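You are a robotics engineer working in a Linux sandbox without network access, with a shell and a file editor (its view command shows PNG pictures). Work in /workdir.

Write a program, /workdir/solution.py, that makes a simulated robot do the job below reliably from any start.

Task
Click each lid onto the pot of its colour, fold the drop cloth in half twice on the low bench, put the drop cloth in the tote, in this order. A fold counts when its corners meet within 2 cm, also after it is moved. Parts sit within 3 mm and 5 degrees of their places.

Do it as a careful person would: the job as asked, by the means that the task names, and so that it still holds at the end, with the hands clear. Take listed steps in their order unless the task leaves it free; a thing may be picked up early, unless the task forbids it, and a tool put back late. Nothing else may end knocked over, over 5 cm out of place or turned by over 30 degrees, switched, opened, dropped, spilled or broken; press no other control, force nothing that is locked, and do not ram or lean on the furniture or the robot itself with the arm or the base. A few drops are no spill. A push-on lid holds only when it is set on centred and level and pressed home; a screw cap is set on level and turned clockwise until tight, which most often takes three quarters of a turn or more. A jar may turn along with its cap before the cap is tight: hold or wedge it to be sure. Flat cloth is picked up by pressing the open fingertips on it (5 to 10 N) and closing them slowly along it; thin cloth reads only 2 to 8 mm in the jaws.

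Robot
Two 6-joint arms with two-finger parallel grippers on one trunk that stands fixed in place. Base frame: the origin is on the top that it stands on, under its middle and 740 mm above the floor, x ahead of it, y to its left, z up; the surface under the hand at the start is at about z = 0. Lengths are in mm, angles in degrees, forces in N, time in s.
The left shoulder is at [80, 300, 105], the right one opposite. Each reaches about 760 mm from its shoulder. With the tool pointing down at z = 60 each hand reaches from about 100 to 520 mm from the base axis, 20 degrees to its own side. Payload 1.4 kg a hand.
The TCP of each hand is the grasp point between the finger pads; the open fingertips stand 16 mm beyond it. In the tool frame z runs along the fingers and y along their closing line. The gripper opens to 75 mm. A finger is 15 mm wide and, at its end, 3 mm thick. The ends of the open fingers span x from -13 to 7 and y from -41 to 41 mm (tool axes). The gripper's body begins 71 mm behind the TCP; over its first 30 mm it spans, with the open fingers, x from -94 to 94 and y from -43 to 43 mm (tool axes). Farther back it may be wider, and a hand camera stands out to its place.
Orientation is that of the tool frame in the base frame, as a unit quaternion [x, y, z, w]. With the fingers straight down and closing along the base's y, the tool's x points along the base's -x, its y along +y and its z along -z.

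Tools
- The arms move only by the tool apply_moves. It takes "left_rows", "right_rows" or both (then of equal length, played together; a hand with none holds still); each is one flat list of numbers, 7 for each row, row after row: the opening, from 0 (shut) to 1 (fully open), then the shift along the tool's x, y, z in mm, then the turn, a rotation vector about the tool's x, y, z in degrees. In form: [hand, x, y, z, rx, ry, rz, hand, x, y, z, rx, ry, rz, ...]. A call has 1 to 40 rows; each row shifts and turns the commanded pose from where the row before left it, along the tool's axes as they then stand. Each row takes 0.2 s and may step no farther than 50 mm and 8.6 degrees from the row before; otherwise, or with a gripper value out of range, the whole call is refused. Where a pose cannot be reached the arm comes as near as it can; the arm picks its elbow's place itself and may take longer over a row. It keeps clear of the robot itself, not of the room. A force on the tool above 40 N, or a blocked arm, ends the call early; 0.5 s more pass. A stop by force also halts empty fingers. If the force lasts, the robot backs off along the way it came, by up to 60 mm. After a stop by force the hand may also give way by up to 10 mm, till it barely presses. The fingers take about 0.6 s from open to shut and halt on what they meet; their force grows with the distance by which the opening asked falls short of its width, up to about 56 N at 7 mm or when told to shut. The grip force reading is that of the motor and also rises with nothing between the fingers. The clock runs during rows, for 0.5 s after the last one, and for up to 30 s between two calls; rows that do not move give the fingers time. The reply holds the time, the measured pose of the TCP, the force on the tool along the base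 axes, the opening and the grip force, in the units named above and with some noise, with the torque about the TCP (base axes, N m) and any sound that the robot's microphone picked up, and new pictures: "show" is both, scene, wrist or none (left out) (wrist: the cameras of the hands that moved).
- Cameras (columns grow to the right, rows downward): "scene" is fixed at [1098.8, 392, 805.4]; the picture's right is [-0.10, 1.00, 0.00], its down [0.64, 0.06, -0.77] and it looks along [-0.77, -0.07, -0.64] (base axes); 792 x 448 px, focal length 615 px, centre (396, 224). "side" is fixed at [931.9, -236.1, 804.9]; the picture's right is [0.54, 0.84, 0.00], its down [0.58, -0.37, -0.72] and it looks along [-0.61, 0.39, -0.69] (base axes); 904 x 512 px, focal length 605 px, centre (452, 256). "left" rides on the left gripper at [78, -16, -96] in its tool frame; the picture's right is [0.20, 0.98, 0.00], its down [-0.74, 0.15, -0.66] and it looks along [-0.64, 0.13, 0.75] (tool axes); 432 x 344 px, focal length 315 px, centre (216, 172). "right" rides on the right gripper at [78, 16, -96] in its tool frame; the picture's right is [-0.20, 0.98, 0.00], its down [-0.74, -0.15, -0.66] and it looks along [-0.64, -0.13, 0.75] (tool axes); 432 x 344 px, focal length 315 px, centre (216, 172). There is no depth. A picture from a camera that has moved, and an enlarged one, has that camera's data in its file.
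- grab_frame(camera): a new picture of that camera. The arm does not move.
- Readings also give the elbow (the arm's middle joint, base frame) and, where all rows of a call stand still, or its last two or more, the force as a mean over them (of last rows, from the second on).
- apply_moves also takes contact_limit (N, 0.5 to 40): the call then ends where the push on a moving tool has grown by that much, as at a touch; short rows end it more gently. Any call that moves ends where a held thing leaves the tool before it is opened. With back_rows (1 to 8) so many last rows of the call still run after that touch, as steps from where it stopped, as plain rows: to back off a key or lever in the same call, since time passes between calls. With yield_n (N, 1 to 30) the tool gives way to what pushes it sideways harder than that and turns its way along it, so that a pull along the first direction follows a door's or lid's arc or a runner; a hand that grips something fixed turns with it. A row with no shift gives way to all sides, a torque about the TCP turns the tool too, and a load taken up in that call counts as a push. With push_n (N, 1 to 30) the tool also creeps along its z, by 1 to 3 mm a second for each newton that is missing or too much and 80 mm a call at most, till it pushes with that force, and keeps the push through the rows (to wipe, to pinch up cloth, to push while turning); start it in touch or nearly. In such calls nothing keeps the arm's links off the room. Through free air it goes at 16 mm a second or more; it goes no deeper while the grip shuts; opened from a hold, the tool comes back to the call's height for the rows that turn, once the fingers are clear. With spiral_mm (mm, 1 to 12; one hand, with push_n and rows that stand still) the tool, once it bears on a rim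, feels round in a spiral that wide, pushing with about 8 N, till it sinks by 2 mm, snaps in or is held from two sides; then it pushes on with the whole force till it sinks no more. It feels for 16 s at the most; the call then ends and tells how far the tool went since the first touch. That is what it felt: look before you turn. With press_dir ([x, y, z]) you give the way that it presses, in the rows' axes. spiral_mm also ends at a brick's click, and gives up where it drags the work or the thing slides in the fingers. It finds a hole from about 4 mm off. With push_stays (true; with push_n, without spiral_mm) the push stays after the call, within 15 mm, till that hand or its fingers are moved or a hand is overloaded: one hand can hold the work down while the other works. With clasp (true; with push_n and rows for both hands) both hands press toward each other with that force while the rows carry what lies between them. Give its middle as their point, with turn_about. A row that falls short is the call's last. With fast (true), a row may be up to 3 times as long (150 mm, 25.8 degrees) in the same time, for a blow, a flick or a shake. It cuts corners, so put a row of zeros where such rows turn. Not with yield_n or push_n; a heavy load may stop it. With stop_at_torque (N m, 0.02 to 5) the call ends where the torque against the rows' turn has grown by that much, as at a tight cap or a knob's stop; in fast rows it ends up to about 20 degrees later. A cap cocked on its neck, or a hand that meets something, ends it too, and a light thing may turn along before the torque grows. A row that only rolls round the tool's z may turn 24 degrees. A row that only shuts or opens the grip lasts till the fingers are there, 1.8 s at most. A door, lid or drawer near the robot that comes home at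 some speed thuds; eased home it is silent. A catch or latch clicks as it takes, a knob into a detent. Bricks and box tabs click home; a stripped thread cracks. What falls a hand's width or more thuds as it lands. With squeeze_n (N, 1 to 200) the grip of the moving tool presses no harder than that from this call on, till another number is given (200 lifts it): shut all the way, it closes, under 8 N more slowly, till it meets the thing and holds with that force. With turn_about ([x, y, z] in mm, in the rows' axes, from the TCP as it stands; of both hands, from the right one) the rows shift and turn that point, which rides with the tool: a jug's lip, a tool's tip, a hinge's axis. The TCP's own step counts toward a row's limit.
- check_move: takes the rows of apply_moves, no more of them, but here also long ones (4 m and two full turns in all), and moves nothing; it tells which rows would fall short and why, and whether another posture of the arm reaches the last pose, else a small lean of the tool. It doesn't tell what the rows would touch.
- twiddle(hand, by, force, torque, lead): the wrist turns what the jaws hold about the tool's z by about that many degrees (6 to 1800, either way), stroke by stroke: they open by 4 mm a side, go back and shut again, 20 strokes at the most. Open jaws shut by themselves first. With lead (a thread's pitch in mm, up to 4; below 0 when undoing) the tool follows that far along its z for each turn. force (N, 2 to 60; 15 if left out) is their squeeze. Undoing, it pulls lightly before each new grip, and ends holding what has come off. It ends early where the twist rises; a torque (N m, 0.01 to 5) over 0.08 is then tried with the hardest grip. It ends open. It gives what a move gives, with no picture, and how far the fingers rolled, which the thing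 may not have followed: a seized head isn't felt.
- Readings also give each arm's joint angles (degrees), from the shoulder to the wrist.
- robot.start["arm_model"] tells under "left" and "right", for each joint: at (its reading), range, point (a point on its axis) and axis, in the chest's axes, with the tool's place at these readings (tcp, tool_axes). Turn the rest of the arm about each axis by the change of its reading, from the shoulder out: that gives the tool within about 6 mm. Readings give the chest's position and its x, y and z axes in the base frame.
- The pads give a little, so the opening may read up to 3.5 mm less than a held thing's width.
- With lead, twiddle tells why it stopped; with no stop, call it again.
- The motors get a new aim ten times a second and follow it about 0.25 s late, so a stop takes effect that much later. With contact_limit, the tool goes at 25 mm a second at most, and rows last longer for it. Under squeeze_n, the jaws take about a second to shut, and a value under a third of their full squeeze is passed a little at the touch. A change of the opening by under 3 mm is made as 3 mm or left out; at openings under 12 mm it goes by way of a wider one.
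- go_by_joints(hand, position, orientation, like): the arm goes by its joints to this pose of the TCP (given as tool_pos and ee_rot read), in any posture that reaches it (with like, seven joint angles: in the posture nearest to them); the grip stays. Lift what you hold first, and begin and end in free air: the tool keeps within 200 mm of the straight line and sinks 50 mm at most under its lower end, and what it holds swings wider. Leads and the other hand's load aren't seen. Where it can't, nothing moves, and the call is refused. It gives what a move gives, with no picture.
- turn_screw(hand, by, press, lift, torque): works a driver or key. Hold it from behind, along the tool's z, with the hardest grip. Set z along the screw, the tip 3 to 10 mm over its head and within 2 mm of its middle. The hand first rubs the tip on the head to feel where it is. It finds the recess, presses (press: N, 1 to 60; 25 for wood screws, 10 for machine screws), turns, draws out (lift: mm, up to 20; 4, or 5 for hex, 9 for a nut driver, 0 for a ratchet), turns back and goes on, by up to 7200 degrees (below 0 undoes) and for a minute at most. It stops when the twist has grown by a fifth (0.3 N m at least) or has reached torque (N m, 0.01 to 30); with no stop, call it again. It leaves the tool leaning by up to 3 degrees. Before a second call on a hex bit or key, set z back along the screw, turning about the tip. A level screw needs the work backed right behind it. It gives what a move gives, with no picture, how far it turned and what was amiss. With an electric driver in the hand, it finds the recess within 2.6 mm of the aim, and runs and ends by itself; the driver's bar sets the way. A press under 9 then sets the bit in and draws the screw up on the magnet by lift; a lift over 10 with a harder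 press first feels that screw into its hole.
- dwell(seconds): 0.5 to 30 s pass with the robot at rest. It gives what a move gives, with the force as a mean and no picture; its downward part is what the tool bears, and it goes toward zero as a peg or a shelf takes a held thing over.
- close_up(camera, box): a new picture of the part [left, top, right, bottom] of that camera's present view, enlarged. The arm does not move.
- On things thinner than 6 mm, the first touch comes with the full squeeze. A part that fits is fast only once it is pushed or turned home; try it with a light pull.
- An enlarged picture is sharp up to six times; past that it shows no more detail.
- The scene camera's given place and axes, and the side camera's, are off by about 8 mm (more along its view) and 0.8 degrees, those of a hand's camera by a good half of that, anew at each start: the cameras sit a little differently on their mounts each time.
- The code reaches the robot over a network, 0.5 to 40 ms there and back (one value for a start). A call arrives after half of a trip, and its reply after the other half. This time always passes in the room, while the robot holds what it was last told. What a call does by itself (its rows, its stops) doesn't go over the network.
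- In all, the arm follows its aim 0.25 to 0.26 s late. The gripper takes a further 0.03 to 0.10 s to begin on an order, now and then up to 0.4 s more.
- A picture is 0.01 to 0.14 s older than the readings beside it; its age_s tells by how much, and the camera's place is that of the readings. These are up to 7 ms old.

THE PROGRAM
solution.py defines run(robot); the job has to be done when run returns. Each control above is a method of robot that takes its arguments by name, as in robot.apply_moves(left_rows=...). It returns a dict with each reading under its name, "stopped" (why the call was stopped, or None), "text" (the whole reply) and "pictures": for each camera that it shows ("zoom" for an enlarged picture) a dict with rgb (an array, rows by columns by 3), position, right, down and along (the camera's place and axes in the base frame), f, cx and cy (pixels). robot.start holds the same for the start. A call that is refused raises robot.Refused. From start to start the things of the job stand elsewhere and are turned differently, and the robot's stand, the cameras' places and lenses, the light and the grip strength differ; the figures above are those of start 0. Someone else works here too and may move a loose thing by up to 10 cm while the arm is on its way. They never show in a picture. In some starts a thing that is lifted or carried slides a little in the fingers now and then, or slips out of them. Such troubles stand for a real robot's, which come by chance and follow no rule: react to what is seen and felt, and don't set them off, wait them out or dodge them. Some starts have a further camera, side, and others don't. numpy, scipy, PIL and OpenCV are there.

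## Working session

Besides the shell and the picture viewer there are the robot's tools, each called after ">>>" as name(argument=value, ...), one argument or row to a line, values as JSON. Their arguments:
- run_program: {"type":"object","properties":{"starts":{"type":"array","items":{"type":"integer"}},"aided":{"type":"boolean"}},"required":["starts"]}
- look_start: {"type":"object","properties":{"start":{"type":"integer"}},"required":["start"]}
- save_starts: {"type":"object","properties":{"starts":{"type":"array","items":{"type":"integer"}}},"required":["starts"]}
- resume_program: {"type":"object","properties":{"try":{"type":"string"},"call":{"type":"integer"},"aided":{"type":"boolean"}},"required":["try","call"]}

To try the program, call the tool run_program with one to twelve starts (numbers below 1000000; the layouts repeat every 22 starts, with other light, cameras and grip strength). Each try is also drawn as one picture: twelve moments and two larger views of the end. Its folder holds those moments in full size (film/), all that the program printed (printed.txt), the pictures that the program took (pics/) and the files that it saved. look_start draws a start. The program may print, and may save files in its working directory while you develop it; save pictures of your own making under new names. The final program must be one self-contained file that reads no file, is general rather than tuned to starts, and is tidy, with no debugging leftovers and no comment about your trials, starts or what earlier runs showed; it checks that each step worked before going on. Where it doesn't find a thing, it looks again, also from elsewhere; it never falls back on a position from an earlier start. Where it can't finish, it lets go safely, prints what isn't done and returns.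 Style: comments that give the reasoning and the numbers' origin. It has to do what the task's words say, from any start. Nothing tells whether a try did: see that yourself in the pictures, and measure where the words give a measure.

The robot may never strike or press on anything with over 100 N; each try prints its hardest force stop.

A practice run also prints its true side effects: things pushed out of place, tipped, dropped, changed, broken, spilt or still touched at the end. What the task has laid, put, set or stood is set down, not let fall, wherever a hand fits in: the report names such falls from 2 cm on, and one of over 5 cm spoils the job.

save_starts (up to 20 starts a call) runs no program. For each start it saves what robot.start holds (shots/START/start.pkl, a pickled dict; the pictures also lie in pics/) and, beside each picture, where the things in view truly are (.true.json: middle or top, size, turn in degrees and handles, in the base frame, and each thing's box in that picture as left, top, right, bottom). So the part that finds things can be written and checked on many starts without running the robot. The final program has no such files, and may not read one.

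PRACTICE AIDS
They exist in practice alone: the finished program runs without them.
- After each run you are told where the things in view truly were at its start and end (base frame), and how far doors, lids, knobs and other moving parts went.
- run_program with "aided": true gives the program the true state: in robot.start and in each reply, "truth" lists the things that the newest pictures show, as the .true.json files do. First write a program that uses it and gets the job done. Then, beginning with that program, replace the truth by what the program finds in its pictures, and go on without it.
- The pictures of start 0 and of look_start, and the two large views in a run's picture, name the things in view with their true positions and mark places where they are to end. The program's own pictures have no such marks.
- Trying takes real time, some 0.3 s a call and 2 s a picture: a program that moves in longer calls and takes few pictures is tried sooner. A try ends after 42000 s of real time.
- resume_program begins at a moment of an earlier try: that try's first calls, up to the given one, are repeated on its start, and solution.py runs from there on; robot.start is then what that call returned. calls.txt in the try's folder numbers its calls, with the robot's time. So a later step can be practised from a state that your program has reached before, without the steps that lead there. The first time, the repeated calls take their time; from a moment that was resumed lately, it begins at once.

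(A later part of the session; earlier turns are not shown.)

```bash
cd /workdir; python3 dev/ov.py 103 | cut -c1-1500 | head -40
```

```text
== 103_start0 
== 103_start1 241 span 506 l0r r2r|271 span 273 l3F r2r|305 span 500 l3F r1r|337 span 358 l3F r2F|401 put|435 nipped l0F r1F|555 span 555 l3r r1F|577@1072 !! no corner of the cloth lies flat|612 span 554 l3r r1F|634@1186 !! no corner of the cloth lies flat|670 span 586 l3N r1F|702 span 335 l0F r1F|722 put|771@1460 !! a corner of the cloth is not to be had|847 span 513 l1r r3N|875 span 301 l2F r3r|911 span 586 l2F r0N|947 span 323 l2F r3F
== 103_start14 92@158 trouble: the blue lid has slipped out|118@210 trouble: the fingers missed the blue lid|141@257 trouble: the blue lid has to be taken anew|317 span 501 l0r r2r|345 span 303 l0r r1F|380 span 532 l3r r1F|411 span 335 l0F r1F|534 span 592 l0F r2N|568 span 339 l0F r1F|588 put|619 nipped l3F r2F|665 placed l3F r2F|669 folded|680 patted|704@1336 WOULD the cloth's corners do not meet|722 placed r0r|749 side l0r r0r|752 dragged l0r r0r|758 creep l0r r0r|763 creep l0r r0r|768 creep l0r r0r|776 placed l0r r0r|781 folded|792 squared|824 placed l3r|850@1564 !! a corner of the cloth is not to be had|917 span 530 l2r r0N|939@1734 !! no corner of the cloth lies flat|975 span 584 l2r r0N|1005 span 323 l1F r0N
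== 103_start15 270 span 438 l2r r0r|292@443 !! no corner of the cloth lies flat|355 span 519 l3N r1r|377@603 !! the cloth was not carried through: stopped in row 13 (rig|415 span 531 l3N r1r|444@736 !! the cloth was not carried through: out of reach|482 span 487 l3N r1r|504@855 !! no corner of the cloth lies flat|609 span 493 l2r r0N|640 span 315 l1F r0N|676 span 529 l1F r3r|704@1231 !! no corner of the cloth lies flat|738 span 511 l1F r3r|760@1350 !! no corner of the cloth lies flat|793 span 513 l1F r3r|815@1461 !! no corner of the cloth lies flat|883 span 549 l1N r3N|912 span 335 l2F r3N|949 span 591 l2F r0N|979 span 305 l2F r3F|996 put|1027 nipped l1F r0F
== 103_start16 228 span 566 l2N r0r|258 span 328 l2N r3F
== 103_start17 55@0 trouble: the green lid is not where it was|106@0 trouble: the blue lid has slipped out|218@0 trouble: the blue lid does not go over the rim|348@0 trouble: the blue lid does not go over the rim
== 103_start20 52@0 trouble: the green lid is not where it was|109@0 trouble: the blue lid has slipped out|120@0 trouble: the blue lid lies out of reach|131@0 trouble: the blue lid lies out of reach|141@0 trouble: the blue lid lies out of reach|152@0 trouble: the blue lid lies out of reach|162@0 trouble: the blue lid lies out of reach|173@0 trouble: the blue lid lies out of reach|183@0 trouble: the blue lid lies out of reach|277@0 trouble: the yellow lid has not snapped on|288@0 trouble: the yellow lid or its pot is not in sight|298@0 trouble: the yellow lid or its pot is not in sight|308@0 trouble: the yellow lid or its pot is not in sight|319@0 trouble: the yellow lid or its pot is not in sight|329@0 trouble: the yellow lid or its pot is not in sight
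== 103_start21 234 span 459 l2r r0r|256@432 !! no corner of the cloth lies flat|330 span 429 l2N r0r|352@615 !! no corner of the cloth lies flat|388 span 483 l2N r0N|415 span 274 l1F r0r|450 span 539 l1F r3r|480 span 319 l1F r0F|562 put|593 nipped l2F r3F|621 placed l2F r3F|627 folded|638 patted|665 placed l3r|685 placed l3r|703 placed l3r|782@1388 !! a corner of the cloth is not to be had|852 span 369 l1N r3r|881 span 340 l1N r0F|916 span 569 l2r r0F|946 span 324 l1F r0F|982 put|1014 nipped l2F r3F
== 103_start3 288 span 500 l0r r2N|318 span 334 l3F r2N|357 span 569 l3F r1r|397 span 328 l3F r2F|418 put|449 nipped l0F r1F|482 placed l0F r1F|486 folded|497 patted|524 placed l2r|546 placed l1r|567 placed l1r|587 placed l1r|609@1051 !! the cloth lies out of the right hand's reach|674 span 295 l3N r2N|696@1213 !! no corner of the cloth lies flat|733 span 329 l3N r2r|758@1342 !! no corner of the cloth lies flat|799 span 334 l3N r2r|824@1484 !! no corner of the cloth lies flat|913 span 343 l2r r0N|941@1704 !! no corner of the cloth lies flat|974 span 516 l2r r0N|1005 span 340 l1F r0N
== 103_start6 136@202 trouble: the yellow lid is not where it was|265 span 578 l0N r2r|294 span 334 l0N r1F|329 span 548 l3r r1F|351@593 !! no corner of the cloth lies flat|387 span 554 l3r r1F|430 span 451 l2N r1r|468 span 585 l2N r0r|490@865 !! no corner of the cloth lies flat|526 span 576 l2N r0r|568 span 472 l2r r1N|603 span 544 l3r r1N|632 span 310 l0F r1N|671 span 586 l0F r2r|704 span 336 l0F r1F|797 put|830 nipped l3F r2F|857 placed l3F r2F|861 folded|872 patted|899 placed r3r|931 side l0r r0r|934 dragged l0r r0r|940 creep l0r r0r|945 creep l0r r0r|950 creep l0r r0r|959 placed l0r r0r|964 folded|975 squared|993 shoved|1011 scooped l1r|1014 stow l0r|1019 stow l0r|1030 stowed|1041@1839 RESULT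 []
== 103_start8 95@146 trouble: the blue lid is not where it was|106@167 trouble: the blue lid lies out of reach|116@192 trouble: the blue lid lies out of reach|126@213 trouble: the blue lid lies out of reach|136@242 trouble: the blue lid lies out of reach|146@265 trouble: the blue lid lies out of reach|156@291 trouble: the blue lid lies out of reach|166@316 trouble: the blue lid lies out of reach
== 103_start9 305 span 428 l0r r2r|335 span 315 l3F r2r|374 span 586 l3F r1r|399@636 !! no corner of the cloth lies flat|434 span 588 l3F r1N|464 span 332 l3F r2F|585 span 490 l1N r2F|605@1046 !! no corner of the cloth lies flat|642 span 583 l0N r2F|674 span 337 l3F r2F|793 span 560 l3F r1r|824 span 338 l3F r2F|945 span 590 l0r r2F|974 span 319 l3F r2F|1022 put
```

```bash
cd /workdir; cat > /tmp/e1.py <<'E'
from sub import *
A,B,C,D,E,F,G,H,I,J,Z=[__import__('glob').glob('src/%s_*.py'%c)[0] for c in 'abcdefghijz']
sub(A,'from functools import cached_property','from functools import cached_property, lru_cache')
sub(C,'''    @cached_property
    def scores(self):''','''    @property
    @lru_cache(maxsize=12)  # these maps are large, and the survey keeps all its pictures
    def scores(self):''')
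sub(C,'''    @cached_property
    def tints(self):''','''    @property
    @lru_cache(maxsize=12)
    def tints(self):''')
s='''def shortfall(value, wanted, least):
    """A cost that grows as a value falls below what is wanted; endless below the least."""
    return np.where(value < least, np.inf, np.maximum(wanted - value, 0))


'''
sub(F,s,'')
sub(A,'def box_corners(',s+'def box_corners(')
sub(B,'''        keep = (ra > 8) | (ra < 2)  # the fingers' middles add nothing here
        d = norm(a[..., keep, None, :] - b[..., None, keep, :]) - ra[keep, None] - rb[keep]
        return d.min((-1, -2)) - 30  # the robot refuses to bring its arms nearer
''','''        outer = np.flatnonzero((ra > 8) | (ra < 2))  # the fingers' middles add nothing here
        gaps = [(norm(a[..., [k], :] - b[..., outer, :]) - rb[outer]).min(-1) - ra[k] for k in outer]
        return np.min(gaps, 0) - 30  # the robot refuses to bring its arms nearer
''')
s='''    def among(self, cloth, move):
        """Makes a free move that also keeps off the cloth."""
        things, self.things = self.things, self.things + cloth
        try:
            return move()
        finally:
            self.things = things

'''
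sub(F,s,'')
sub(B,'    def route(self, arm, goal):',s+'    def route(self, arm, goal):')
sub(B,'''        start = arm.q

        def wide_enough''','''        start = arm.q
        if arm.room_in_joints(goal) < 0:
            return None

        def wide_enough''')
sub(B,'''        raise Trouble(f"the {arm.name} arm was stopped: {self.stop}")
''','''        raise Trouble(f"the {arm.name} arm was stopped: {self.stop}")

    def slide(self, arm, place, shift, force, swings=(0,), ignore=(), cloth=()):
        """The fingertips press on what lies there and slide it. False if they cannot get there."""
        yaw, lean, swing = grid(np.arange(0, 360, 10), np.arange(-10, 41, 5), swings)
        tips = np.linspace(place, place + shift, 9)
        tools = tool_axes(yaw * DEG, lean * DEG, swing * DEG)[:, None]
        low, high = (arm.for_tip(tips + up * UP, tools) for up in (0, 40))
        room = np.minimum(arm.room_in_joints(low), arm.room_in_joints(high)).min(1)
        cost = shortfall(room / DEG, 20, 4) / 2 + np.hypot(lean, swing) / 4
        order = np.argsort(cost)[:300]
        cost = cost[order] + shortfall(self.clearance(arm, low[order], None, ignore, 30).min(1), 35, 8) / 3
        best = order[cost.argmin()]
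        note('slide', shift, 'cost', cost.min(), yaw[best], lean[best], swing[best])
        if np.isinf(cost.min()):
            return False
        self.among(list(cloth), lambda: self.travel(arm, high[best, 0]))
        self.follow({arm: joint_line(arm.q, low[best, 0])}, 60, rest=1)
        self.bear(arm, force * (0.3 * unit(shift) - UP))  # with that the bench holds back
        self.follow({arm: low[best]}, 100, rest=1)
        note('slid', arm.tip - tips[-1], self.reply[arm.name + '_force'])
        self.bear(arm, 0 * UP, 2)
        self.dip(arm, -50)
        return True
''')
between(J,'    def shove(self, packet, shift):','    def way_to_tote','')
sub(J,'''        return self.shove(packet, shifts[cost.argmin()]) if cost.min() < cost[len(cost) // 2] else packet
''','''        shift = shifts[cost.argmin()]
        if cost.min() < cost[len(cost) // 2]:
            # Drawn from ahead of its middle, the cloth does not turn.
            self.set_jaws({self.near: 30})
            if self.slide(self.near, packet.origin + 3 * LAYER * UP + 30 * unit(shift), shift, 10,
                          cloth=self.drapes(35)):
                see(self, 'shoved')
                return self.find_packet(Frames(packet.origin + shift, packet.yaw, packet.side))
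        return packet
''')
# survey
sub(D,"[pot.place for pot in self.pots.values()] or [self.board], 0)","[body.place for body in {**self.pots, **self.capped}.values()] or [self.board], 0)")
sub(D,'''        self.pots = {}  # the old ones stay in the old pictures; the board may have shifted since
''','''        # The old pots stay in the old pictures; the board may have shifted since.
        pots, self.pots = self.pots, {}
''')
sub(D,'''            trace(shots, self.capped[colour], [], 12)
        self.find_lids(shots)
''','''            trace(shots, self.capped[colour], [], 12)
        self.find_lids(shots)
        self.pots = {**pots, **self.pots}  # one with a lid lying on it does not show
        self.things = self.bodies
''')
# lids
sub(E,'''

def lid_grip(''','''TURNING_LEAN = 37 * DEG  # from more than this, the hand can lean back by a quarter turn


def lies_upside_down(shot, lid):
    """Then the inside is about half as bright as the 3 mm of its wall round it."""
    wall, inside = (shot.sample(shot.rgb.sum(2) + 12.0, lid.place + (radius * RING + Lid.HEIGHT * UP) @ lid.axes.T)
                    for radius in (Lid.RADIUS - 1.6, Lid.RADIUS - 5.3))
    note('inside', np.median(inside / wall))
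    return np.median(inside / wall) < 0.82


def lid_grip(''')
between(E,'    def plan_lid(self','    def pick_lid(','''    def plan_lid(self, lid, pot, tried):
        """The arm, the lean and the two yaws with the most room at the lid and at the pot, or None.
        There is no yaw at the pot if the lid has to be set aside first."""
        yaws, upside_down = np.arange(-180, 180, 10) * DEG, self.upside_down == lid.colour
        best, least = None, np.inf
        for arm, lean in itertools.product(self.arms, np.arange(-20, 61, 5) * DEG):
            costs = []
            for foot, axes, ignore in ((lid.place, lid.axes, [lid]),
                                       (at_height(pot.place, RIM - SINK), np.eye(3), [lid, pot])):
                tip, tool = lid_grip(foot, axes, yaws, lean + 0 * yaws)
                q = np.array([arm.for_tip(tip + up * UP, tool) for up in (0, 45, 75 - foot[2])])
                room = arm.room_in_joints(q).min(0) / DEG
                gap = self.clearance(arm, q[:2], LID_JAW, ignore, touch=4).min(0)
                cost = np.maximum(12 - room, 0) + np.maximum(10 - gap, 0)
                cost += 2 * np.abs(q[0, :, 4]) + 1.5 * np.abs(q[0, :, 5])
                costs.append(np.where((room > 2.5) & (gap > 1), cost, np.inf))
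            # A retry takes the lid another way.
            for tried_arm, tried_lean, tried_yaw in tried:
                costs[0] += 15 * (tried_arm is arm and abs(tried_lean - lean) < 8 * DEG) * (
                    np.abs(yaws - tried_yaw) < 25 * DEG)
            onward = costs[1] + np.abs(yaws[:, None] - yaws) + 99 * (upside_down or lean > MOST_LEAN)
            total = costs[0][:, None] + np.c_[onward, 40 + 0 * yaws]
            pick, place = np.unravel_index(total.argmin(), total.shape)
            cost = (total.min() + abs(lean / DEG - 5) / 4 + norm(self.board - arm.base) / 15
                    + 40 * (upside_down and not TURNING_LEAN < lean < MOST_LEAN))
            if cost < least:
                best, least = (arm, lean, yaws[pick], [*yaws, None][place]), cost
        return best

''')
sub(E,'''class LidFitter(Surveyor):
''','''class LidFitter(Surveyor):
    upside_down = None  # the colour of a lid that was seen to lie so

    @property
    def fitter(self):
        return min(self.arms, key=lambda arm: norm(arm.base - self.board))

''')
sub(E,'''                adjust(earlier + seen, [lid.pose])
''','''                adjust(earlier + seen, [lid.pose])
                if above:
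                    self.upside_down = lid.colour if lies_upside_down(shot, lid) else None
''')
sub(E,'''        self.sounds = ""
        for force in range(6, most + 1, 4):''','''        for force in range(6, most + 1, 4):''')
between(E,'    def fit_lid(self','    def pass_through(','''    def fit_lid(self, colour, tried):
        if colour not in self.lids or colour not in self.pots:
            raise Trouble(f"the {colour} lid or its pot is not in sight")
        lid, pot = self.lids[colour], self.pots[colour]
        plan = self.plan_lid(lid, pot, tried)
        if not plan:
            self.draw_nearer(lid)
            raise Trouble(f"the {colour} lid lies out of reach")
        arm, lean, yaw, pot_yaw = plan
        tried.append((arm, lean, yaw))
        note(colour, arm.name, lean / DEG, yaw / DEG, pot_yaw and pot_yaw / DEG)
        self.park(square_round(self.board, 160, 40, 20), [self.other(arm)])
        try:
            held = self.pick_lid(arm, lid, yaw, lean)
            del self.lids[colour]
            self.things, self.sounds = self.bodies, ""
            if pot_yaw is None or self.upside_down:
                self.set_aside(arm, held, lean)
                raise Trouble(f"the {colour} lid has to be taken anew")
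            self.carry_lid(arm, held, lid, pot, pot_yaw)
            snapped = self.press_home(arm, 26)
        finally:
            self.set_jaws({arm: LID_JAW}, 3)
            self.dip(arm, -np.clip(85 - arm.tip[2], 5, 70))
        lid = self.lid_on_pot(arm, pot)
        for _ in range(2):
            if lid and not snapped:
                snapped = self.press_with_fingertips(arm, lid)
                lid = self.lid_on_pot(arm, pot)
        # A lid that sits level after these presses is home, even if no snap was heard.
        if not (snapped or lid):
            raise Trouble(f"the {colour} lid has not snapped on")
        self.capped[colour] = lid or Lid(colour, at_height(pot.place, RIM - SINK), Lid.GIVE)
        self.things = self.bodies

''')
between(E,'    def bring_nearer(self','    def carry_lid(','''    def from_board(self, points):
        """How far these places lie from the board, which is 310 by 170 mm."""
        return box_distance(points, *self.board_pose, [155, 85, 999])

    def draw_nearer(self, lid):
        """Slides a lid that the jaws cannot take by a fingertip: toward easy reach, and out from
        among other things. A hand that leans sideways reaches 80 mm farther."""
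        arm, shifts = min(self.arms, key=lambda arm: norm(arm.base - lid.place)), 80 * RING[::2]
        ways = np.linspace(lid.place + 0.2 * shifts, lid.place + shifts, 5)
        gaps = [body.distance(ways) for body in self.bodies if body is not lid]
        if lid.place[2] < 3:
            gaps.append(self.from_board(ways))
        cost = np.abs(norm(ways[-1] - arm.base) - 450) + 3 * shortfall(np.min(gaps, (0, 1)), 40, -np.inf)
        self.set_jaws({arm: 0}, 4)
        for shift in shifts[np.argsort(cost)[:3]]:
            if self.slide(arm, lid.place + Lid.HEIGHT * lid.axes[:, 2] + 0.1 * shift, shift, 5,
                          np.arange(-65, 66, 10), [lid]):
                break

    def set_aside(self, arm, held, lean):
        """Sets the held lid down within easy reach, beside the board. One that is upside down is
        stood on its rim there, gripped anew and turned on over."""
        turning = self.upside_down and lean > TURNING_LEAN
        # The hand's leans, and how far the lid is tilted at each.
        leans = np.array([lean - 89 * DEG, 30 * DEG, -35 * DEG] if turning else [min(lean, 40 * DEG)])
        tilts = np.array([89, 89, 26]) * DEG if turning else lean - leans
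        heights = Lid.RADIUS * np.sin(tilts) + Lid.HEIGHT / 2 * np.cos(tilts) + 1
        middle = held.grip[0] + Lid.HEIGHT / 2 * held.grip[1][:, 2]
        board, row = self.board_pose
        across = along(row + np.pi / 2) * np.sign(along(row + np.pi / 2) @ self.lid_side)
        lengthwise, out, yaws = grid(np.arange(-210, 121, 30), [140, 180, 220], np.arange(-180, 180, 15) * DEG)
        spots = board + np.outer(lengthwise, along(row)) + np.outer(out, across)
        tools = tool_axes(*np.meshgrid(yaws, leans))
        places = spots + heights[:, None, None] * UP - tools @ middle
        q = np.vstack([arm.inverse(places[:1] + 50 * UP, tools[:1]), arm.inverse(places, tools)])
        cost = (shortfall(arm.room_in_joints(q).min(0) / DEG, 20, 4) + np.abs(norm(spots - arm.base) - 430) / 10
                + shortfall(self.clearance(arm, q, LID_JAW, touch=4).min(0), 10, 1) + np.nan_to_num(norm(q[0] - arm.q))
                + sum(shortfall(norm(spots - other.place), 140, 70) / 5 for other in self.lids.values()))
        best = cost.argmin()
        note('aside', spots[best], yaws[best] / DEG, cost[best], turning)
        if np.isinf(cost[best]):
            return
        places, tools = places[:, best], tools[:, best]
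        self.dip(arm, -50)
        self.travel(arm, q[0, best], 140)
        self.straight(arm, places[0], tools[0], speed=40, rest=1)
        if turning:
            self.set_jaws({arm: LID_JAW}, 5)
            axes = tool_axes(np.full(30, yaws[best]), np.linspace(*leans[:2], 30))
            self.follow({arm: arm.inverse(spots[best] + heights[1] * UP - axes @ middle, axes)}, 90, rest=1)
            self.set_jaws({arm: 0}, 5)
            if arm.opening > 40:
                self.straight(arm, places[2], tools[2], speed=90, rest=1)

''')
sub(E,'range(7, -1, -1)','range(11, -1, -1)')
sub(E,'self.look_again(min(self.arms, key=lambda arm: norm(arm.base - self.board)))','self.look_again(self.fitter)')
sub(F,'''        # The board is 310 by 170 mm. What stands on it keeps 15 mm from its edge.
        middle, yaw = self.board_pose
''','''        # What stands on the board keeps 15 mm from its edge.
''')
sub(F,'box_distance(points, middle, yaw, [155, 85, 999])','self.from_board(points)')
E
cat sub.py; PYTHONPATH=. python3 /tmp/e1.py
cat > dev/bd.py <<'E'
"bd.py RUN: when board, strip or tote moved"
import sys,pickle,glob,numpy as np
for d in sorted(glob.glob('/workdir/runs/'+sys.argv[1]+'*')):
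    f=open(d+'/replies.pkl','rb');k=-1;last={};out=[]
    while True:
        try:r=pickle.load(f)[2];k+=1
        except Exception:break
        for t in r.get('truth') or []:
            if t['name'] in('paint pot board','paint pot strip','tote') and t.get('centre'):
                n=t['name'].split()[-1];c=np.array(t['centre'])
                if n in last and np.abs(c-last[n][0]).max()>3: out.append('%d-%d %s %s'%(last[n][1],k,n,(c-last[n][0]).astype(int).tolist()));last[n]=[c,k]
                last.setdefault(n,[c,k])[1]=k
    print(d.split('/')[-1],' | '.join(out))
E
python3 dev/bd.py 103 | cut -c1-900
```

```text
def sub(path,old,new,count=1):
    path='/workdir/src/'+path if '/' not in path else path
    s=open(path).read(); assert old in s,(path,old); open(path,'w').write(s.replace(old,new,count))
def between(path,start,end,new):
    path='/workdir/src/'+path if '/' not in path else path
    s=open(path).read(); a=s.index(start); b=s.index(end,a) if end else len(s); open(path,'w').write(s[:a]+new+s[b:])
103_start0 
103_start1 
103_start14 89-90 board [5, -7, 0] | 89-90 strip [4, -8, 0]
103_start15 706-707 board [18, -21, 0] | 706-707 strip [25, -19, 5] | 801-802 strip [0, -4, 0]
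103_start16 
103_start17 
103_start20 106-107 board [17, -13, 0] | 106-107 strip [16, -14, 0]
103_start21 
103_start3 
103_start6 
103_start8 
103_start9 401-402 board [19, -21, 0] | 401-402 strip [18, -22, 0]
```

```bash
cd /workdir; sh dev/f.sh 103_start15 676 709 200 | grep -v "corners\|close"; echo; sh dev/f.sh 103_start9 374 404 200 | grep -v "corners\|close"; echo; sh dev/f.sh 103_start15 370 378 260;  sh dev/f.sh 103_start15 438 445 260; sed -n '/def regrip/,/def take_flap/p' bak/src_085/h_spread.py
```

```text
676: ## span 529 t=1180 [[493,229,276],[378,420,524],[434,66,278],[391,-51,526]] [('l',1,2,1.8,'F'),('r',3,19,2.4,'r')]
676: frame [330. 160.5 0. ] -10.00 cost 15.48
681: ## flaps t=1192 [[287,151,1],[498,391,63],[301,67,3],[495,-95,89]] [('l',1,7,1.8,'F'),('r',3,23,2.4,'r')]
704: stack 0.00 ([285.3 49.8] in 10 hems [0. 0.]) expected [305.6 70.2 1. ]
704: TROUBLE no corner of the cloth lies flat 
706: ## trouble t=1232 [[286,155,1],[500,391,63],[302,68,3],[526,-85,7]] [('l',1,7,1.8,'F')]
706: frame [240. 160.5 0. ] -15.00 cost 33.63
706: frame [250. 160.5 0. ] 75.00 cost 7.99

374: ## span 586 t=588 [[458,112,304],[381,-63,536],[526,271,310],[394,475,541]] [('l',3,5,1.7,'F'),('r',1,8,1.9,'r')]
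374: frame [330. 166.7 0. ] -10.00 cost 21.59
379: ## flaps t=601 [[297,51,12],[511,-152,49],[311,155,8],[510,375,70]] [('l',3,10,1.7,'F'),('r',1,13,1.9,'r')]
399: stack 0.00 ([278.6 48.7] in 3 hems [0. 0.]) expected [298.8 69.1 1. ]
399: TROUBLE no corner of the cloth lies flat 
401: ## trouble t=636 [[299,69,1],[528,-100,11],[313,162,9],[511,378,69]] [('l',3,10,1.7,'F')]
401: frame [250. 176.7 0. ] -15.00 cost 36.50
401: frame [270. 146.7 0. ] 60.00 cost 8.64

371: pressed [0.4 0.7 3.6] [-0.8,-3.3,9.3] level -1.74
373: shut [280.4 230.9 7.7] 1.30 53.90
374: # shut right tip [17.7 5.2 6.9] o 1.30 {2: [20,-2,1]}
375: ! 602.20 stopped in row 13 (right hand): the held thing left the tool; the commanded pose is now the measured one ['stopped in row 13 (right hand): the held thing left the tool; the commanded pose is now the measured one']
377: TROUBLE the cloth was not carried through: stopped in row 13 (right hand): the held thing left the tool; the commanded pose is now the measured one 
440: pressed [-0.9 1.8 3.5] [-1.7,-5.0,8.7] level -1.43
442: shut [276.8 249.6 8.3] 1.50 51.80
443: # shut right tip [14.6 7. 7.2] o 1.50 {2: [19,-2,7]}
444: ! 736.70 None ['right hand out of reach,approached as far as the arm can: row 4 (row 4: the arm would meet the other arm; short by 12.0 mm and 3.0 degrees)']
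444: TROUBLE the cloth was not carried through: out of reach 
    def regrip(self, taker, holds, inward, wanted):
        """Drags a hanging corner onto the bench, where it lies flat; one hand lets go and takes
        it. holds: how far across and up from that corner each hand is."""
        frame = self.plan_flap(taker, holds, inward)
        (back, high), (ahead, low) = FLAP_WAY
        above = np.clip(ALOFT - max(up for _, up in holds.values()), high, high + 50)
        self.carry({arm: [frame(back, across, up + above)] for arm, (across, up) in holds.items()},
                   speed=200, rest=2, ease=GENTLY)
        see(self, 'hang')
        self.carry({arm: [frame(back + 1, across, up + high), frame(ahead, across, max(up + low, 50))]
                    for arm, (across, up) in holds.items()}, speed=170)
        self.carry({arm: self.way_to_rest(arm, frame, across) for arm, (across, _) in holds.items()
                    if arm is taker or arm.tip[2] > 230})
        see(self, 'flaps')
        self.let_go([taker])
        toward = np.sign(holds[taker][0] - holds[self.other(taker)][0])
        places = [frame(-25), frame(80, -70 * toward), frame(0, 110 * toward), frame(-90, -50 * toward),
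                  frame(60, 210 * toward)]
        corner = self.take_corner(taker, places, lambda corner: wanted(corner, frame))
        if not corner:
            raise Trouble("no corner of the cloth lies flat")
        note('landed', (corner.place - frame(0)) @ turn(2, frame.yaw), wanted(corner, frame))
        return wanted(corner, frame)

    def take_flap(self, taker, span, edge):
```

```bash
cd /workdir; sed -n '698,709p' runs/103_start15/calls.txt | cut -c1-160; python3 build.py exp/util.py; cd dev; cat > /tmp/t.py <<'E'
import sys;sys.path.insert(0,'.')
from pl import *
from lib import *
f=open('/workdir/runs/103_start15/replies.pkl','rb');R=[pickle.load(f) for _ in range(712)]
m=state('103_start15',Stower,'lids');arm=m.right
print(m.board_pose,[p.place for p in m.pots.values()])
for k in (704,707,708):
    m.take(R[k][2]);print(k,R[k][0],list(R[k][1]),arm.tip,arm.q/DEG,m.clearance(arm,arm.q,41))
m.take(R[704][2]);p,T=arm.forward(arm.reading)
for row in np.reshape(R[707][1]['right_rows'],(-1,7)):
    p=p+T@row[1:4];T=T@from_rotvec(row[4:]*DEG);q=arm.true_angles(arm.inverse(p,T));print(p,q/DEG,m.clearance(arm,q,41).round())
E
python3 /tmp/t.py; python3 hv.py 3 600 103_start15:690-706 >/dev/null
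```

```text
698 1220.1 s apply_moves
699 1222.1 s apply_moves
700 1225.8 s apply_moves
701 1226.7 s apply_moves
702 1228.3 s apply_moves
703 1231.0 s apply_moves
704 1231.9 s apply_moves
705 1232.4 s grab_frame
706 1232.7 s grab_frame
707 1241.9 s apply_moves
708 1246.1 s apply_moves
709 1250.0 s apply_moves
(array([366., -35.,   0.]), np.float64(-3.138432550718444)) [array([470.,   1.,  12.]), array([400.,   1.,  12.]), array([260.,   1.,  13.]), array([330.,   1.,  12.])]
704 apply_moves ['right_rows', 'show'] [319.  70.  42.] [ 58.  37. -22. -24.   7.  41.] 40.544338671335865
707 apply_moves ['right_rows'] [ 403. -302.  174.] [ -1.  15. -20.  -5.  -0.   3.] 81.8733770675205
708 apply_moves ['left_rows'] [ 402. -302.  174.] [ -1.  15. -20.  -5.  -0.   2.] 81.55292223150849
[341.  65.  80.] [ 55.  34. -22. -21.   6.  40.] 21.0
[360.  38.  87.] [ 50.  33. -21. -20.   6.  37.] 10.0
[377.   9.  94.] [ 46.  31. -20. -19.   6.  34.] 18.0
[393. -18. 104.] [ 42.  29. -20. -18.   5.  31.] 32.0
[407. -47. 114.] [ 37.  28. -20. -16.   5.  28.] 51.0
[418. -76. 123.] [ 33.  26. -20. -15.   4.  25.] 73.0
[ 426. -105.  133.] [ 29.  25. -20. -14.   4.  22.] 98.0
[ 432. -134.  142.] [ 24.  23. -19. -12.   3.  20.] 107.0
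[ 435. -163.  150.] [ 20.  22. -19. -11.   3.  17.] 101.0
[ 435. -192.  159.] [ 15.  20. -19. -10.   2.  14.] 95.0
[ 434. -220.  168.] [ 11.  19. -19.  -8.   2.  11.] 90.0
[ 430. -247.  176.] [  7.  17. -19.  -7.   2.   8.] 85.0
[ 424. -274.  184.] [  2.  16. -19.  -6.   1.   5.] 81.0
[ 418. -290.  189.] [ -1.  15. -19.  -5.   1.   3.] 79.0
[ 415. -299.  191.] [ -2.  14. -19.  -4.   1.   3.] 78.0
```

View /workdir/view/a.png

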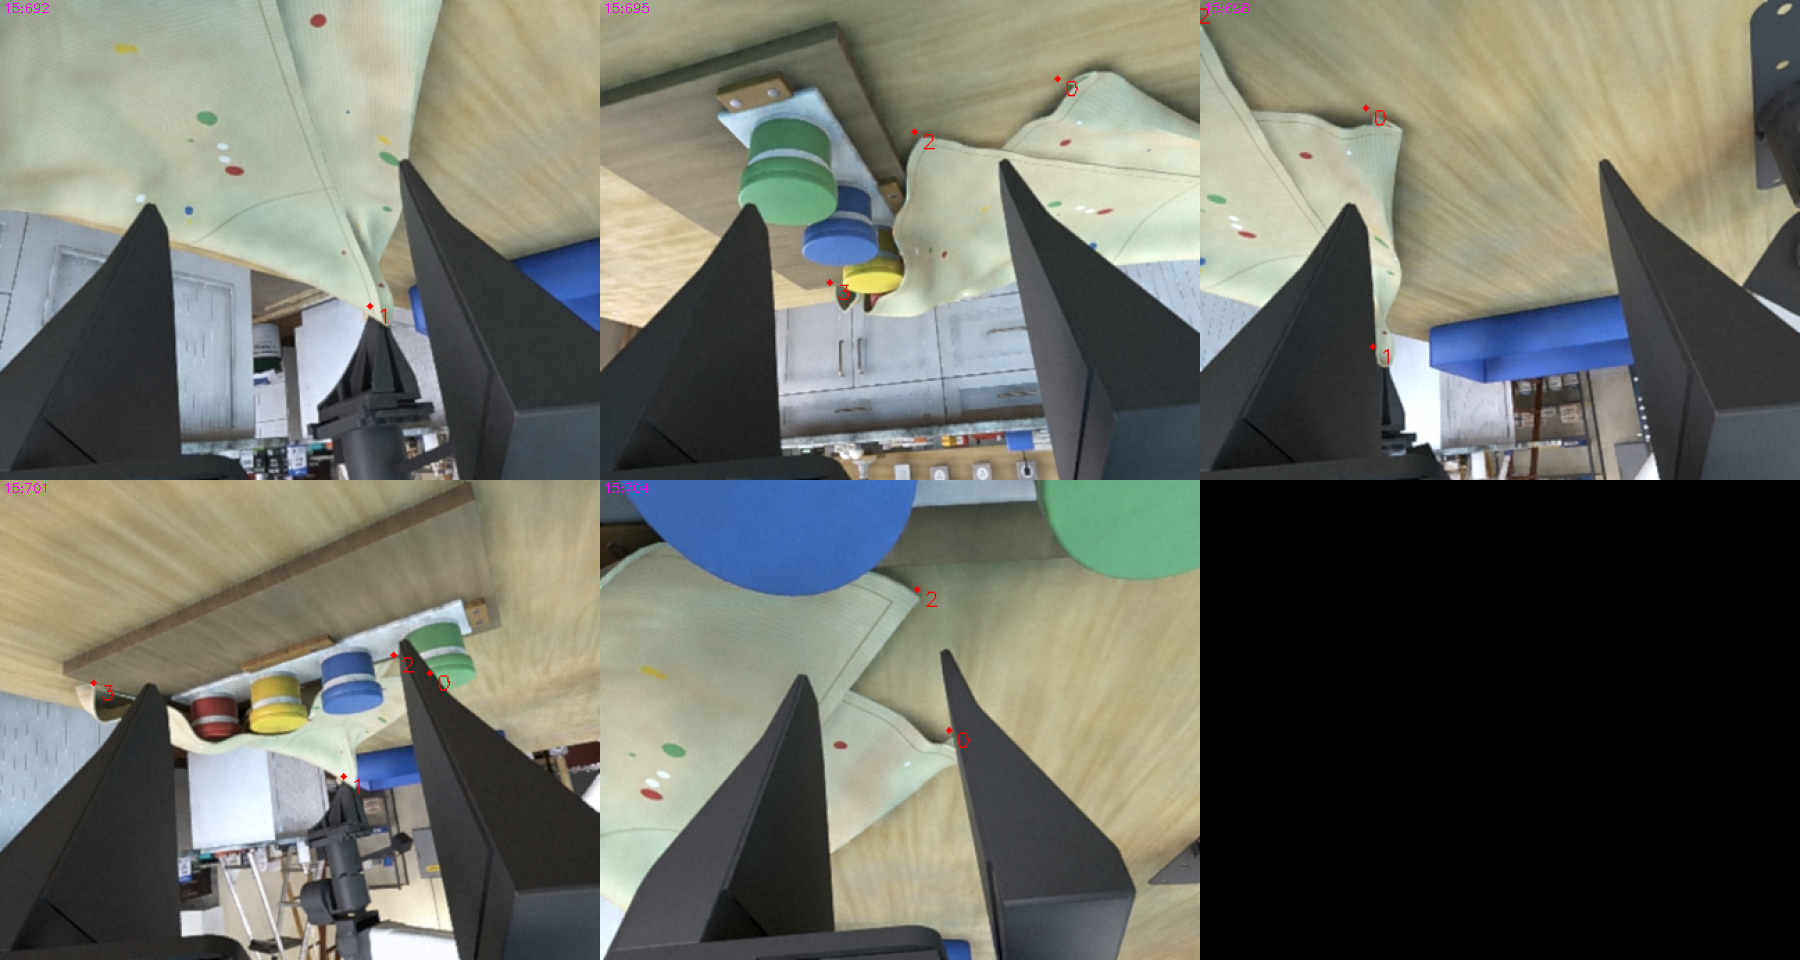

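```bash
cd /workdir; grep -n "note('carry'" src/f_hands.py | cut -c100-400; cat > dev/cc.py <<'E'
import sys,re,glob
for d in sorted(glob.glob('/workdir/runs/'+sys.argv[1]+'*')):
    last=''
    for l in open(d+'/notes.txt'):
        m=re.search(r'## ([a-z]+)',l)
        if m:last=m[1]
        m=re.search(r'^(\d+): carry (.*) gap (\S+) clear \[(.*)\]',l)
        if m and (float(m[3])<12 or min(map(int,m[4].split(',')))<8): print(d[-7:],m[1],'after',last,re.sub(r'array|\.\d*| +|[(){}\']','',m[2]),m[3],m[4])
E
python3 dev/cc.py 103 | cut -c1-150 | head -70; python3 dev/cc.py 085 | cut -c1-150 | head -30
```

```text
rm], paths.get(self.other(arm))).min(), 'clear', [int(self.clearance(a, paths[a], touch=60).min()) for a in paths])
_start1 337 after span left:[171,-108,499],right:[350,-364,499] 132.07 -1, 129
_start1 340 after hang left:[452,87,234],right:[631,-167,234] 131.36 -3, 124
_start1 356 after half left:[171,-108,499],right:[350,-364,499] 130.50 -1, 129
_start1 359 after hang left:[452,87,234],right:[631,-167,234] 132.88 -3, 129
_start1 365 after half left:[185,-128,487],right:[364,-384,514] 131.26 4, 134
_start1 368 after hang left:[466,68,223],right:[644,-187,250] 132.78 2, 135
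_start1 384 after half left:[175,-114,486],right:[353,-369,521] 131.91 -2, 127
_start1 387 after hang left:[455,82,222],right:[634,-173,257] 134.50 -2, 127
_start1 436 after nipped left:[171,-108,499],right:[340,-350,499] 118.72 -1, 124
_start1 439 after hang left:[452,87,234],right:[621,-153,234] 119.31 -2, 121
_start1 455 after half left:[171,-108,499],right:[340,-350,499] 118.72 -1, 124
_start1 458 after hang left:[452,87,234],right:[621,-153,234] 115.52 -3, 120
_start1 474 after half left:[171,-108,499],right:[340,-350,499] 118.55 -1, 124
_start1 477 after hang left:[452,87,234],right:[621,-153,234] 120.58 -2, 120
_start1 493 after half left:[146,-74,498],right:[316,-315,514] 125.27 -29, 105
_start1 496 after hang left:[427,122,234],right:[597,-119,250] 122.02 -28, 100
_start1 702 after span left:[171,-108,499],right:[350,-364,499] 128.89 1, 122
_start1 705 after hang left:[452,87,234],right:[631,-167,234] 126.88 4, 124
_start1 947 after span left:[171,-108,499],right:[350,-364,499] 127.22 0, 127
_start1 950 after hang left:[452,87,234],right:[631,-167,234] 124.03 2, 125
_start1 956 after half left:[141,-67,423],right:[320,-322,485] 148.03 -32, 102
_start1 959 after hang left:[422,129,158],right:[601,-125,220] 143.59 -28, 98
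_start1 975 after half left:[150,-78,414],right:[329,-334,492] 144.61 -18, 111
_start1 978 after hang left:[431,118,149],right:[610,-137,228] 140.21 -13, 108
start14 639 after half left:[183,-84,498],right:[335,-348,515] 131.80 7, 134
start15 374 after flaps right:[380,0,540],left:[380,250,540] 9.57 31, 99
start15 443 after flaps right:[380,0,540],left:[380,250,540] 0.77 31, 103
start15 447 after trouble right:[270,248,110] -2.66 75
start15 979 after span right:[162,200,499],left:[243,502,499] 73.65 1, 122
start15 982 after hang right:[494,112,234],left:[574,413,234] 67.34 0, 135
start15 1028 after nipped right:[162,200,499],left:[239,488,499] 68.06 1, 133
start15 1031 after hang right:[494,112,234],left:[571,399,234] 68.62 0, 132
start15 1047 after half right:[159,188,515],left:[236,475,506] 72.01 4, 130
start15 1050 after hang right:[490,99,250],left:[567,387,242] 71.25 4, 129
start21 480 after span right:[152,198,499],left:[233,499,499] 58.44 -7, 125
start21 483 after hang right:[484,109,234],left:[564,410,234] 56.47 -10, 142
start21 499 after half right:[160,227,495],left:[241,528,482] 56.66 -11, 148
start21 502 after hang right:[492,138,231],left:[572,440,217] 53.90 -10, 146
start21 516 after half right:[160,227,495],left:[241,528,482] 56.66 -11, 149
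start21 519 after hang right:[492,138,231],left:[572,440,217] 53.85 -11, 146
start21 533 after half right:[160,227,495],left:[241,528,482] 56.66 -11, 148
start21 536 after hang right:[492,138,231],left:[572,440,217] 53.98 -11, 146
start21 542 after half right:[147,178,497],left:[228,479,462] 63.63 -9, 136
start21 545 after hang right:[478,89,233],left:[559,391,198] 60.29 -8, 134
start21 594 after nipped right:[152,198,499],left:[232,494,499] 55.91 -7, 141
start21 597 after hang right:[484,109,234],left:[563,405,234] 57.24 -8, 140
start21 887 after span right:[262,235,562] 3.40 52
start21 888 after span right:[561,155,352] 5.02 53
start21 916 after span right:[190,91,306],left:[190,630,382] 125.79 0, 127
start21 917 after span right:[415,91,116],left:[415,630,192] 109.22 -1, 118
start21 946 after span right:[152,198,499],left:[233,499,499] 58.46 -7, 125
start21 949 after hang right:[484,109,234],left:[564,410,234] 54.55 -10, 142
start21 965 after half right:[142,159,498],left:[223,460,498] 59.68 -14, 132
start21 968 after hang right:[473,70,233],left:[554,371,233] 58.72 -12, 127
start21 1015 after nipped right:[152,198,499],left:[230,488,499] 53.15 -7, 140
start21 1018 after hang right:[484,109,234],left:[561,399,234] 54.45 -7, 140
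start21 1034 after half right:[161,229,497],left:[238,519,482] 52.43 -11, 147
start21 1037 after hang right:[492,140,233],left:[570,430,218] 49.66 -10, 146
_start3 397 after span right:[166,121,499],left:[273,414,499] 132.24 2, 98
_start3 400 after hang right:[488,4,234],left:[595,297,234] 128.94 4, 95
_start3 450 after nipped right:[166,121,499],left:[271,408,499] 125.71 0, 96
_start3 453 after hang right:[488,4,234],left:[593,290,234] 127.27 0, 93
_start3 483 after placed right:[255,99,45],left:[382,416,45] 113.71 49, 6
_start3 901 after tail right:[380,6,540],left:[380,236,540] 5.05 43, 94
_start6 858 after placed left:[278,-30,45],right:[337,-380,45] 141.80 45, 1
_start9 464 after span right:[172,217,499],left:[253,518,499] 66.37 -2, 131
_start9 467 after hang right:[504,128,234],left:[584,429,234] 67.33 -1, 146
_start9 473 after half right:[177,235,493],left:[258,536,472] 68.11 -1, 154
_start9 476 after hang right:[508,146,228],left:[589,447,207] 64.37 0, 151
_start9 490 after half right:[177,235,493],left:[258,536,472] 68.11 -1, 154
_start0 209 after span right:[174,212,499],left:[252,503,499] 75.33 -14, 120
_start0 212 after hang right:[505,123,234],left:[583,415,234] 70.54 -14, 132
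_start0 216 after half right:[174,212,499],left:[252,503,499] 75.36 -14, 134
_start0 219 after hang right:[505,123,234],left:[583,415,234] 70.85 -13, 131
_start0 223 after half right:[174,212,499],left:[252,503,499] 75.35 -14, 134
_start0 226 after hang right:[505,123,234],left:[583,415,234] 70.92 -13, 132
_start0 230 after half right:[174,212,499],left:[252,503,499] 75.35 -14, 134
_start0 233 after hang right:[505,123,234],left:[583,415,234] 71.54 -13, 132
_start0 237 after half right:[174,212,499],left:[252,503,499] 75.36 -14, 134
_start0 240 after hang right:[505,123,234],left:[583,415,234] 71.47 -13, 132
_start0 244 after half right:[174,212,499],left:[252,503,499] 75.35 -14, 134
_start0 247 after hang right:[505,123,234],left:[583,415,234] 71.63 -14, 132
_start0 251 after half right:[174,212,499],left:[252,503,499] 75.35 -14, 134
_start0 254 after hang right:[505,123,234],left:[583,415,234] 71.76 -13, 132
_start0 303 after span right:[190,80,306],left:[190,637,385] 154.22 -6, 141
_start0 306 after hang right:[415,80,116],left:[415,637,195] 144.12 -6, 119
_start0 339 after hang left:[473,445,361],right:[415,119,361] 112.27 129, 7
_start0 413 after span right:[174,212,499],left:[252,503,499] 75.61 -13, 121
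_start0 416 after hang right:[505,123,234],left:[583,415,234] 72.56 -13, 132
_start0 420 after half right:[174,212,499],left:[252,503,499] 75.62 -13, 134
_start0 423 after hang right:[505,123,234],left:[583,415,234] 71.67 -13, 131
_start0 427 after half right:[174,212,499],left:[252,503,499] 75.61 -13, 134
_start0 430 after hang right:[505,123,234],left:[583,415,234] 72.82 -12, 132
_start0 434 after half right:[174,212,499],left:[252,503,499] 75.61 -13, 134
_start0 437 after hang right:[505,123,234],left:[583,415,234] 72.35 -12, 132
_start0 441 after half right:[174,212,499],left:[252,503,499] 75.62 -13, 134
_start0 444 after hang right:[505,123,234],left:[583,415,234] 69.92 -11, 131
_start0 520 after span right:[174,212,499],left:[252,503,499] 75.35 -14, 120
_start0 523 after hang right:[505,123,234],left:[583,415,234] 71.81 -11, 132
_start0 527 after half right:[174,212,499],left:[252,503,499] 75.36 -14, 134
```

```bash
cd /workdir; cat > dev/lay.py <<'E'
import sys,re,glob,numpy as np
for d in sorted(glob.glob('/workdir/runs/'+sys.argv[1]+'*')):
    out=[];cur=None
    for l in open(d+'/notes.txt'):
        m=re.search(r'^(\d+): ## (span|nipped|put|half|folded|trouble)',l)
        if m:
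            if m[2]=='half':
                c=np.array(eval(re.search(r'\[\[.*?\]\]',l)[0]));low=c[np.argsort(c[:,2])[:2]]
                cur=[m[1],'w%d'%np.linalg.norm(low[0]-low[1]),''];out.append(cur)
            elif out and not isinstance(out[-1],str): out.append(m[2].upper()+'\n     ')
        m=re.match(r'(\d+): lower (\w+) \[([^]]*)\] (.*)',l)
        if m:
            h=re.search(r'hems \[([^]]*)\]',m[4]);ok=h and min(map(float,h[1].split()))>1.3
            cur[2]+=m[2][0].upper() if ok else m[2][0] if h else '.'
        m=re.match(r'(\d+): laid \[([^]]*)\] \[([^]]*)\]',l)
        if m: cur.append('a%d,%d c%d'%(*map(float,m[2].split()),float(m[3].split()[0])))
    print(d.split('/')[-1]);print('     ',' | '.join(o if isinstance(o,str) else ' '.join(o) for o in out))
E
python3 dev/lay.py 103 | grep -v '^ *$' | cut -c1-330;python3 dev/lay.py 085 | grep -v '^ *$' | cut -c1-330
```

```text
103_start0
103_start1
      345 w164 l.lRlR a0,0 c0 | 364 w172  a25,-35 c-62 | 373 w188 .RlrlR a1,-15 c6 | 392 w352 LR | PUT
      | 444 w319 .R.R.r a0,0 c0 | 463 w320 .R.R.R a0,0 c0 | 482 w322 ..lRlr a1,-35 c18 | 501 w322 .r.R.r | SPAN
      | 710 w241 L.lR | PUT
      | 955 w281  a168,31 c-27 | 964 w303 .rlRlr a47,-17 c-36
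103_start14
      419 w170 Lrlr.r a24,35 c6 | 438 w246 ...r.r a6,3 c-14 | 457 w257 L.lr.r a9,0 c2 | 476 w259 ...r.r | SPAN
      | 576 w348 LrLR | PUT
      | 628 w341 LrLrLr a2,-36 c-19 | 647 w343 LR | FOLDED
103_start15
      987 w354 LR | PUT
      | 1036 w328 l...l. a-36,-16 c26
103_start16
103_start17
103_start20
103_start21
      488 w155 ..l.l. a7,37 c-9 | 505 w289 ...... a0,0 c0 | 522 w326 ..l... a0,0 c0 | 541 w350  a-4,42 c84 | 550 w351 lRLR | PUT
      | 602 w347 lRLR | FOLDED
      | 954 w353 .R.R.R a2,2 c40 | 973 w354 LR | PUT
      | 1023 w325 lRlRLR a3,35 c-9 | 1040 w328 lR
103_start3
      405 w353 lRLR | PUT
      | 458 w342 .R.RLR | FOLDED
103_start6
      712 w351 LrLr.r a-9,-40 c-9 | 731 w350 Lr.r.r a6,-13 c-5 | 750 w350 LR a-10,4 c20 | 763 w350 L.Lr.r a-17,-12 c7 | 782 w351 LrLr.R | PUT
      | 839 w347 LR | FOLDED
103_start8
103_start9
      472 w203  a13,59 c13 | 479 w200 l.l.l. a0,0 c0 | 498 w198 .Rl.l. a-20,38 c41 | 515 w201 ..l.l. a0,0 c0 | 532 w209 ..l.l. | SPAN
      | 680 w240 ...... a0,0 c0 | 699 w239 ...... a0,0 c0 | 716 w204 ...... a0,0 c0 | 733 w211 ...... | SPAN
      | 832 w336 .R.R.R a0,0 c0 | 851 w347 .R.R.R a0,0 c0 | 870 w347 .R.R.R a0,0 c0 | 889 w347 ...R.R | SPAN
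      | 982 w337  a62,35 c-5 | 991 w337 l..R.R a55,-5 c-17 | 1010 w335 .RLr | PUT
085_start0
      215 w339  | 222 w354  | 229 w354  | 236 w353  | 243 w354  | 250 w351  | 257 w354  | SPAN
      | 419 w355  | 426 w356  | 433 w357  | 440 w355  | 447 w356  | TROUBLE
      | 526 w351  | 533 w352  | 540 w352  | 547 w352  | 554 w354  | 561 w354  | 568 w354  | SPAN
085_start1
      292 w353 LR | PUT
      | 341 w340 LR | FOLDED
085_start10
      528 w312 .RlR.R a33,-8 c-13 | 547 w334 lRlRlR a19,-9 c3 | 566 w335 lRlRLR | PUT
      | 617 w312 L.LrL. a-3,5 c40 | 636 w314 L.L.L. a1,8 c-1 | 655 w315 L.L.L. a4,1 c-25 | 674 w315 L.L.L. a-3,3 c14 | 693 w314 L.L.L. a11,-11 c-25 | 712 w315 L.L.Lr a1,5 c4 | 731 w315 L.L.L. a-7,-3 c2 | SPAN
      | 827 w345 LR | PUT
      | 874 w351 LR | FOLDED
085_start12
      620 w348 LR | PUT
      | 677 w337 LR | FOLDED
085_start13
      590 w349 LR | PUT
      | 636 w345 LR | FOLDED
085_start14
      339 w316 .R.R.R a17,-7 c-34 | 358 w348 LR | PUT
      | 404 w332 LR | FOLDED
085_start15
      252 w355  a-37,7 c42 | 261 w355  | 270 w354 LR | PUT
      | 316 w347 LR | FOLDED
085_start19
      224 w356 LR | PUT
      | 269 w347 LR | FOLDED
085_start3
      250 w353 LR | PUT
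      | 296 w349 LR | FOLDED
      | 672 w339 .RlRlR a-2,-2 c-17 | 691 w339 .R.RlR a0,0 c0 | 710 w339 lR.RlR a7,-3 c-16 | 729 w341 lR.RLR | PUT
      | 781 w349 lRLR | FOLDED
085_start5
      318 w356  a36,-6 c-41 | 327 w355 LR | PUT
      | 374 w318 lRlRlR a13,-23 c7 | 393 w317 lRlR.R a2,-7 c5 | 412 w317 lRlR.r a8,-8 c-3 | 431 w319 lR.R.r a-15,2 c-4 | 450 w318 lR.R.r a-6,6 c5 | 469 w318 lRlR.r a7,-7 c-2 | 488 w319 lR.Rlr a0,0 c11 | SPAN
      | 588 w343 lRlRlR a5,0 c-19 | 607 w353 LR | PUT
      | 656 w317 lRlRLR | FOLDED
085_start6
085_start7
      524 w349 LR | PUT
      | 573 w347 LR | FOLDED
```

```bash
cd /workdir/dev; cat > /tmp/t.py <<'E'
import sys;sys.path.insert(0,'.')
from kept import *
ims=[]
for pat,a,b in (('103_start1',444,519),('103_start21',1023,1060),('103_start15',1036,1050),('085_start10',617,750),('085_start5',374,500),('085_start5',656,680),('085_start10',528,580),('103_start9',832,900)):
    S=[s for s in shots(pat) if s.hand and s.name.split(':')[0]==pat.replace('_start','/') and a<=s.call<=b]
    low=np.argsort(S[0].corners[:,2])[:2]
    for k in low:
        ok=[s for s in S if s.shows(s.corners[k],30) and s.sees(s.corners[[k]])[0]]
        if not ok: continue
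        ok.sort(key=lambda s:np.linalg.norm(s.place-s.corners[k]))
        s=ok[len(ok)//3];u=s.pixel(s.corners[k]);sc=s.mm_per_pixel(s.corners[k])*3.2
        im=cv2.warpAffine(s.rgb,np.array([[sc,0,190-u[0]*sc],[0,sc,150-u[1]*sc]]),(380,300),flags=cv2.INTER_CUBIC);cv2.circle(im,(190,150),3,(255,0,0),-1)
        ims.append(label(im,s.name+' %d z%d'%(k,s.corners[k,2])))
sheet(ims,4,'/workdir/view/a.png')
E
python3 /tmp/t.py; grep -h "## put" ../runs/103_start{1,21,15,3,6,14}/notes.txt ../runs/085_start{10,5,1,12,13}/notes.txt | cut -c1-150
```

```text
401: ## put t=741 [[237, -26, 1], [442, -313, 8], [528, -237, 22], [352, 44, 3]] sides [352 115 332 134] []
722: ## put t=1364 [[434, 41, 23], [582, -168, 8], [495, -195, 1], [286, -74, 10]] sides [256  91 241 187] []
562: ## put t=1040 [[391, 145, 10], [464, 461, 10], [340, 498, 6], [259, 153, 1]] sides [324 129 354 132] []
982: ## put t=1792 [[398, 158, 44], [477, 436, 9], [312, 503, 1], [250, 155, 1]] sides [291 178 353 154] []
996: ## put t=1808 [[247, 157, 1], [359, 493, 1], [511, 413, 4], [382, 122, 7]] sides [354 171 318 139] []
418: ## put t=740 [[364, 418, 5], [259, 88, 7], [396, 58, 34], [509, 365, 7]] sides [346 142 328 154] []
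797: ## put t=1466 [[426, -4, 15], [489, -345, 19], [345, -358, 5], [310, -9, 20]] sides [346 145 351 116] []
588: ## put t=1150 [[410, 11, 21], [550, -280, 31], [440, -361, 4], [283, -48, 14]] sides [323 139 350 140] []
581: ## put t=986 [[340, -347, 1], [274, -20, 1], [407, -12, 11], [500, -275, 24]] sides [333 133 279 176] []
837: ## put t=1398 [[408, -373, 1], [258, -61, 1], [409, 16, 17], [570, -287, 5]] sides [346 170 343 183] []
337: ## put t=605 [[526, -259, 4], [385, 13, 2], [266, -4, 9], [395, -334, 5]] sides [306 120 354 150] []
617: ## put t=1065 [[521, -245, 4], [400, 46, 14], [271, 29, 1], [384, -307, 6]] sides [315 130 354 150] []
301: ## put t=530 [[227, -50, 6], [444, -329, 1], [578, -207, 6], [379, 15, 40]] sides [353 181 300 168] []
629: ## put t=1029 [[397, 428, 1], [269, 102, 1], [386, 56, 7], [504, 374, 3]] sides [350 125 339 119] []
599: ## put t=988 [[504, 393, 4], [445, 80, 14], [246, 105, 1], [337, 443, 5]] sides [318 200 350 174] []Traceback (most recent call last):
  File "/tmp/t.py", line 6, in <module>
    low=np.argsort(S[0].corners[:,2])[:2]
                   ~^^^
IndexError: list index out of range
```

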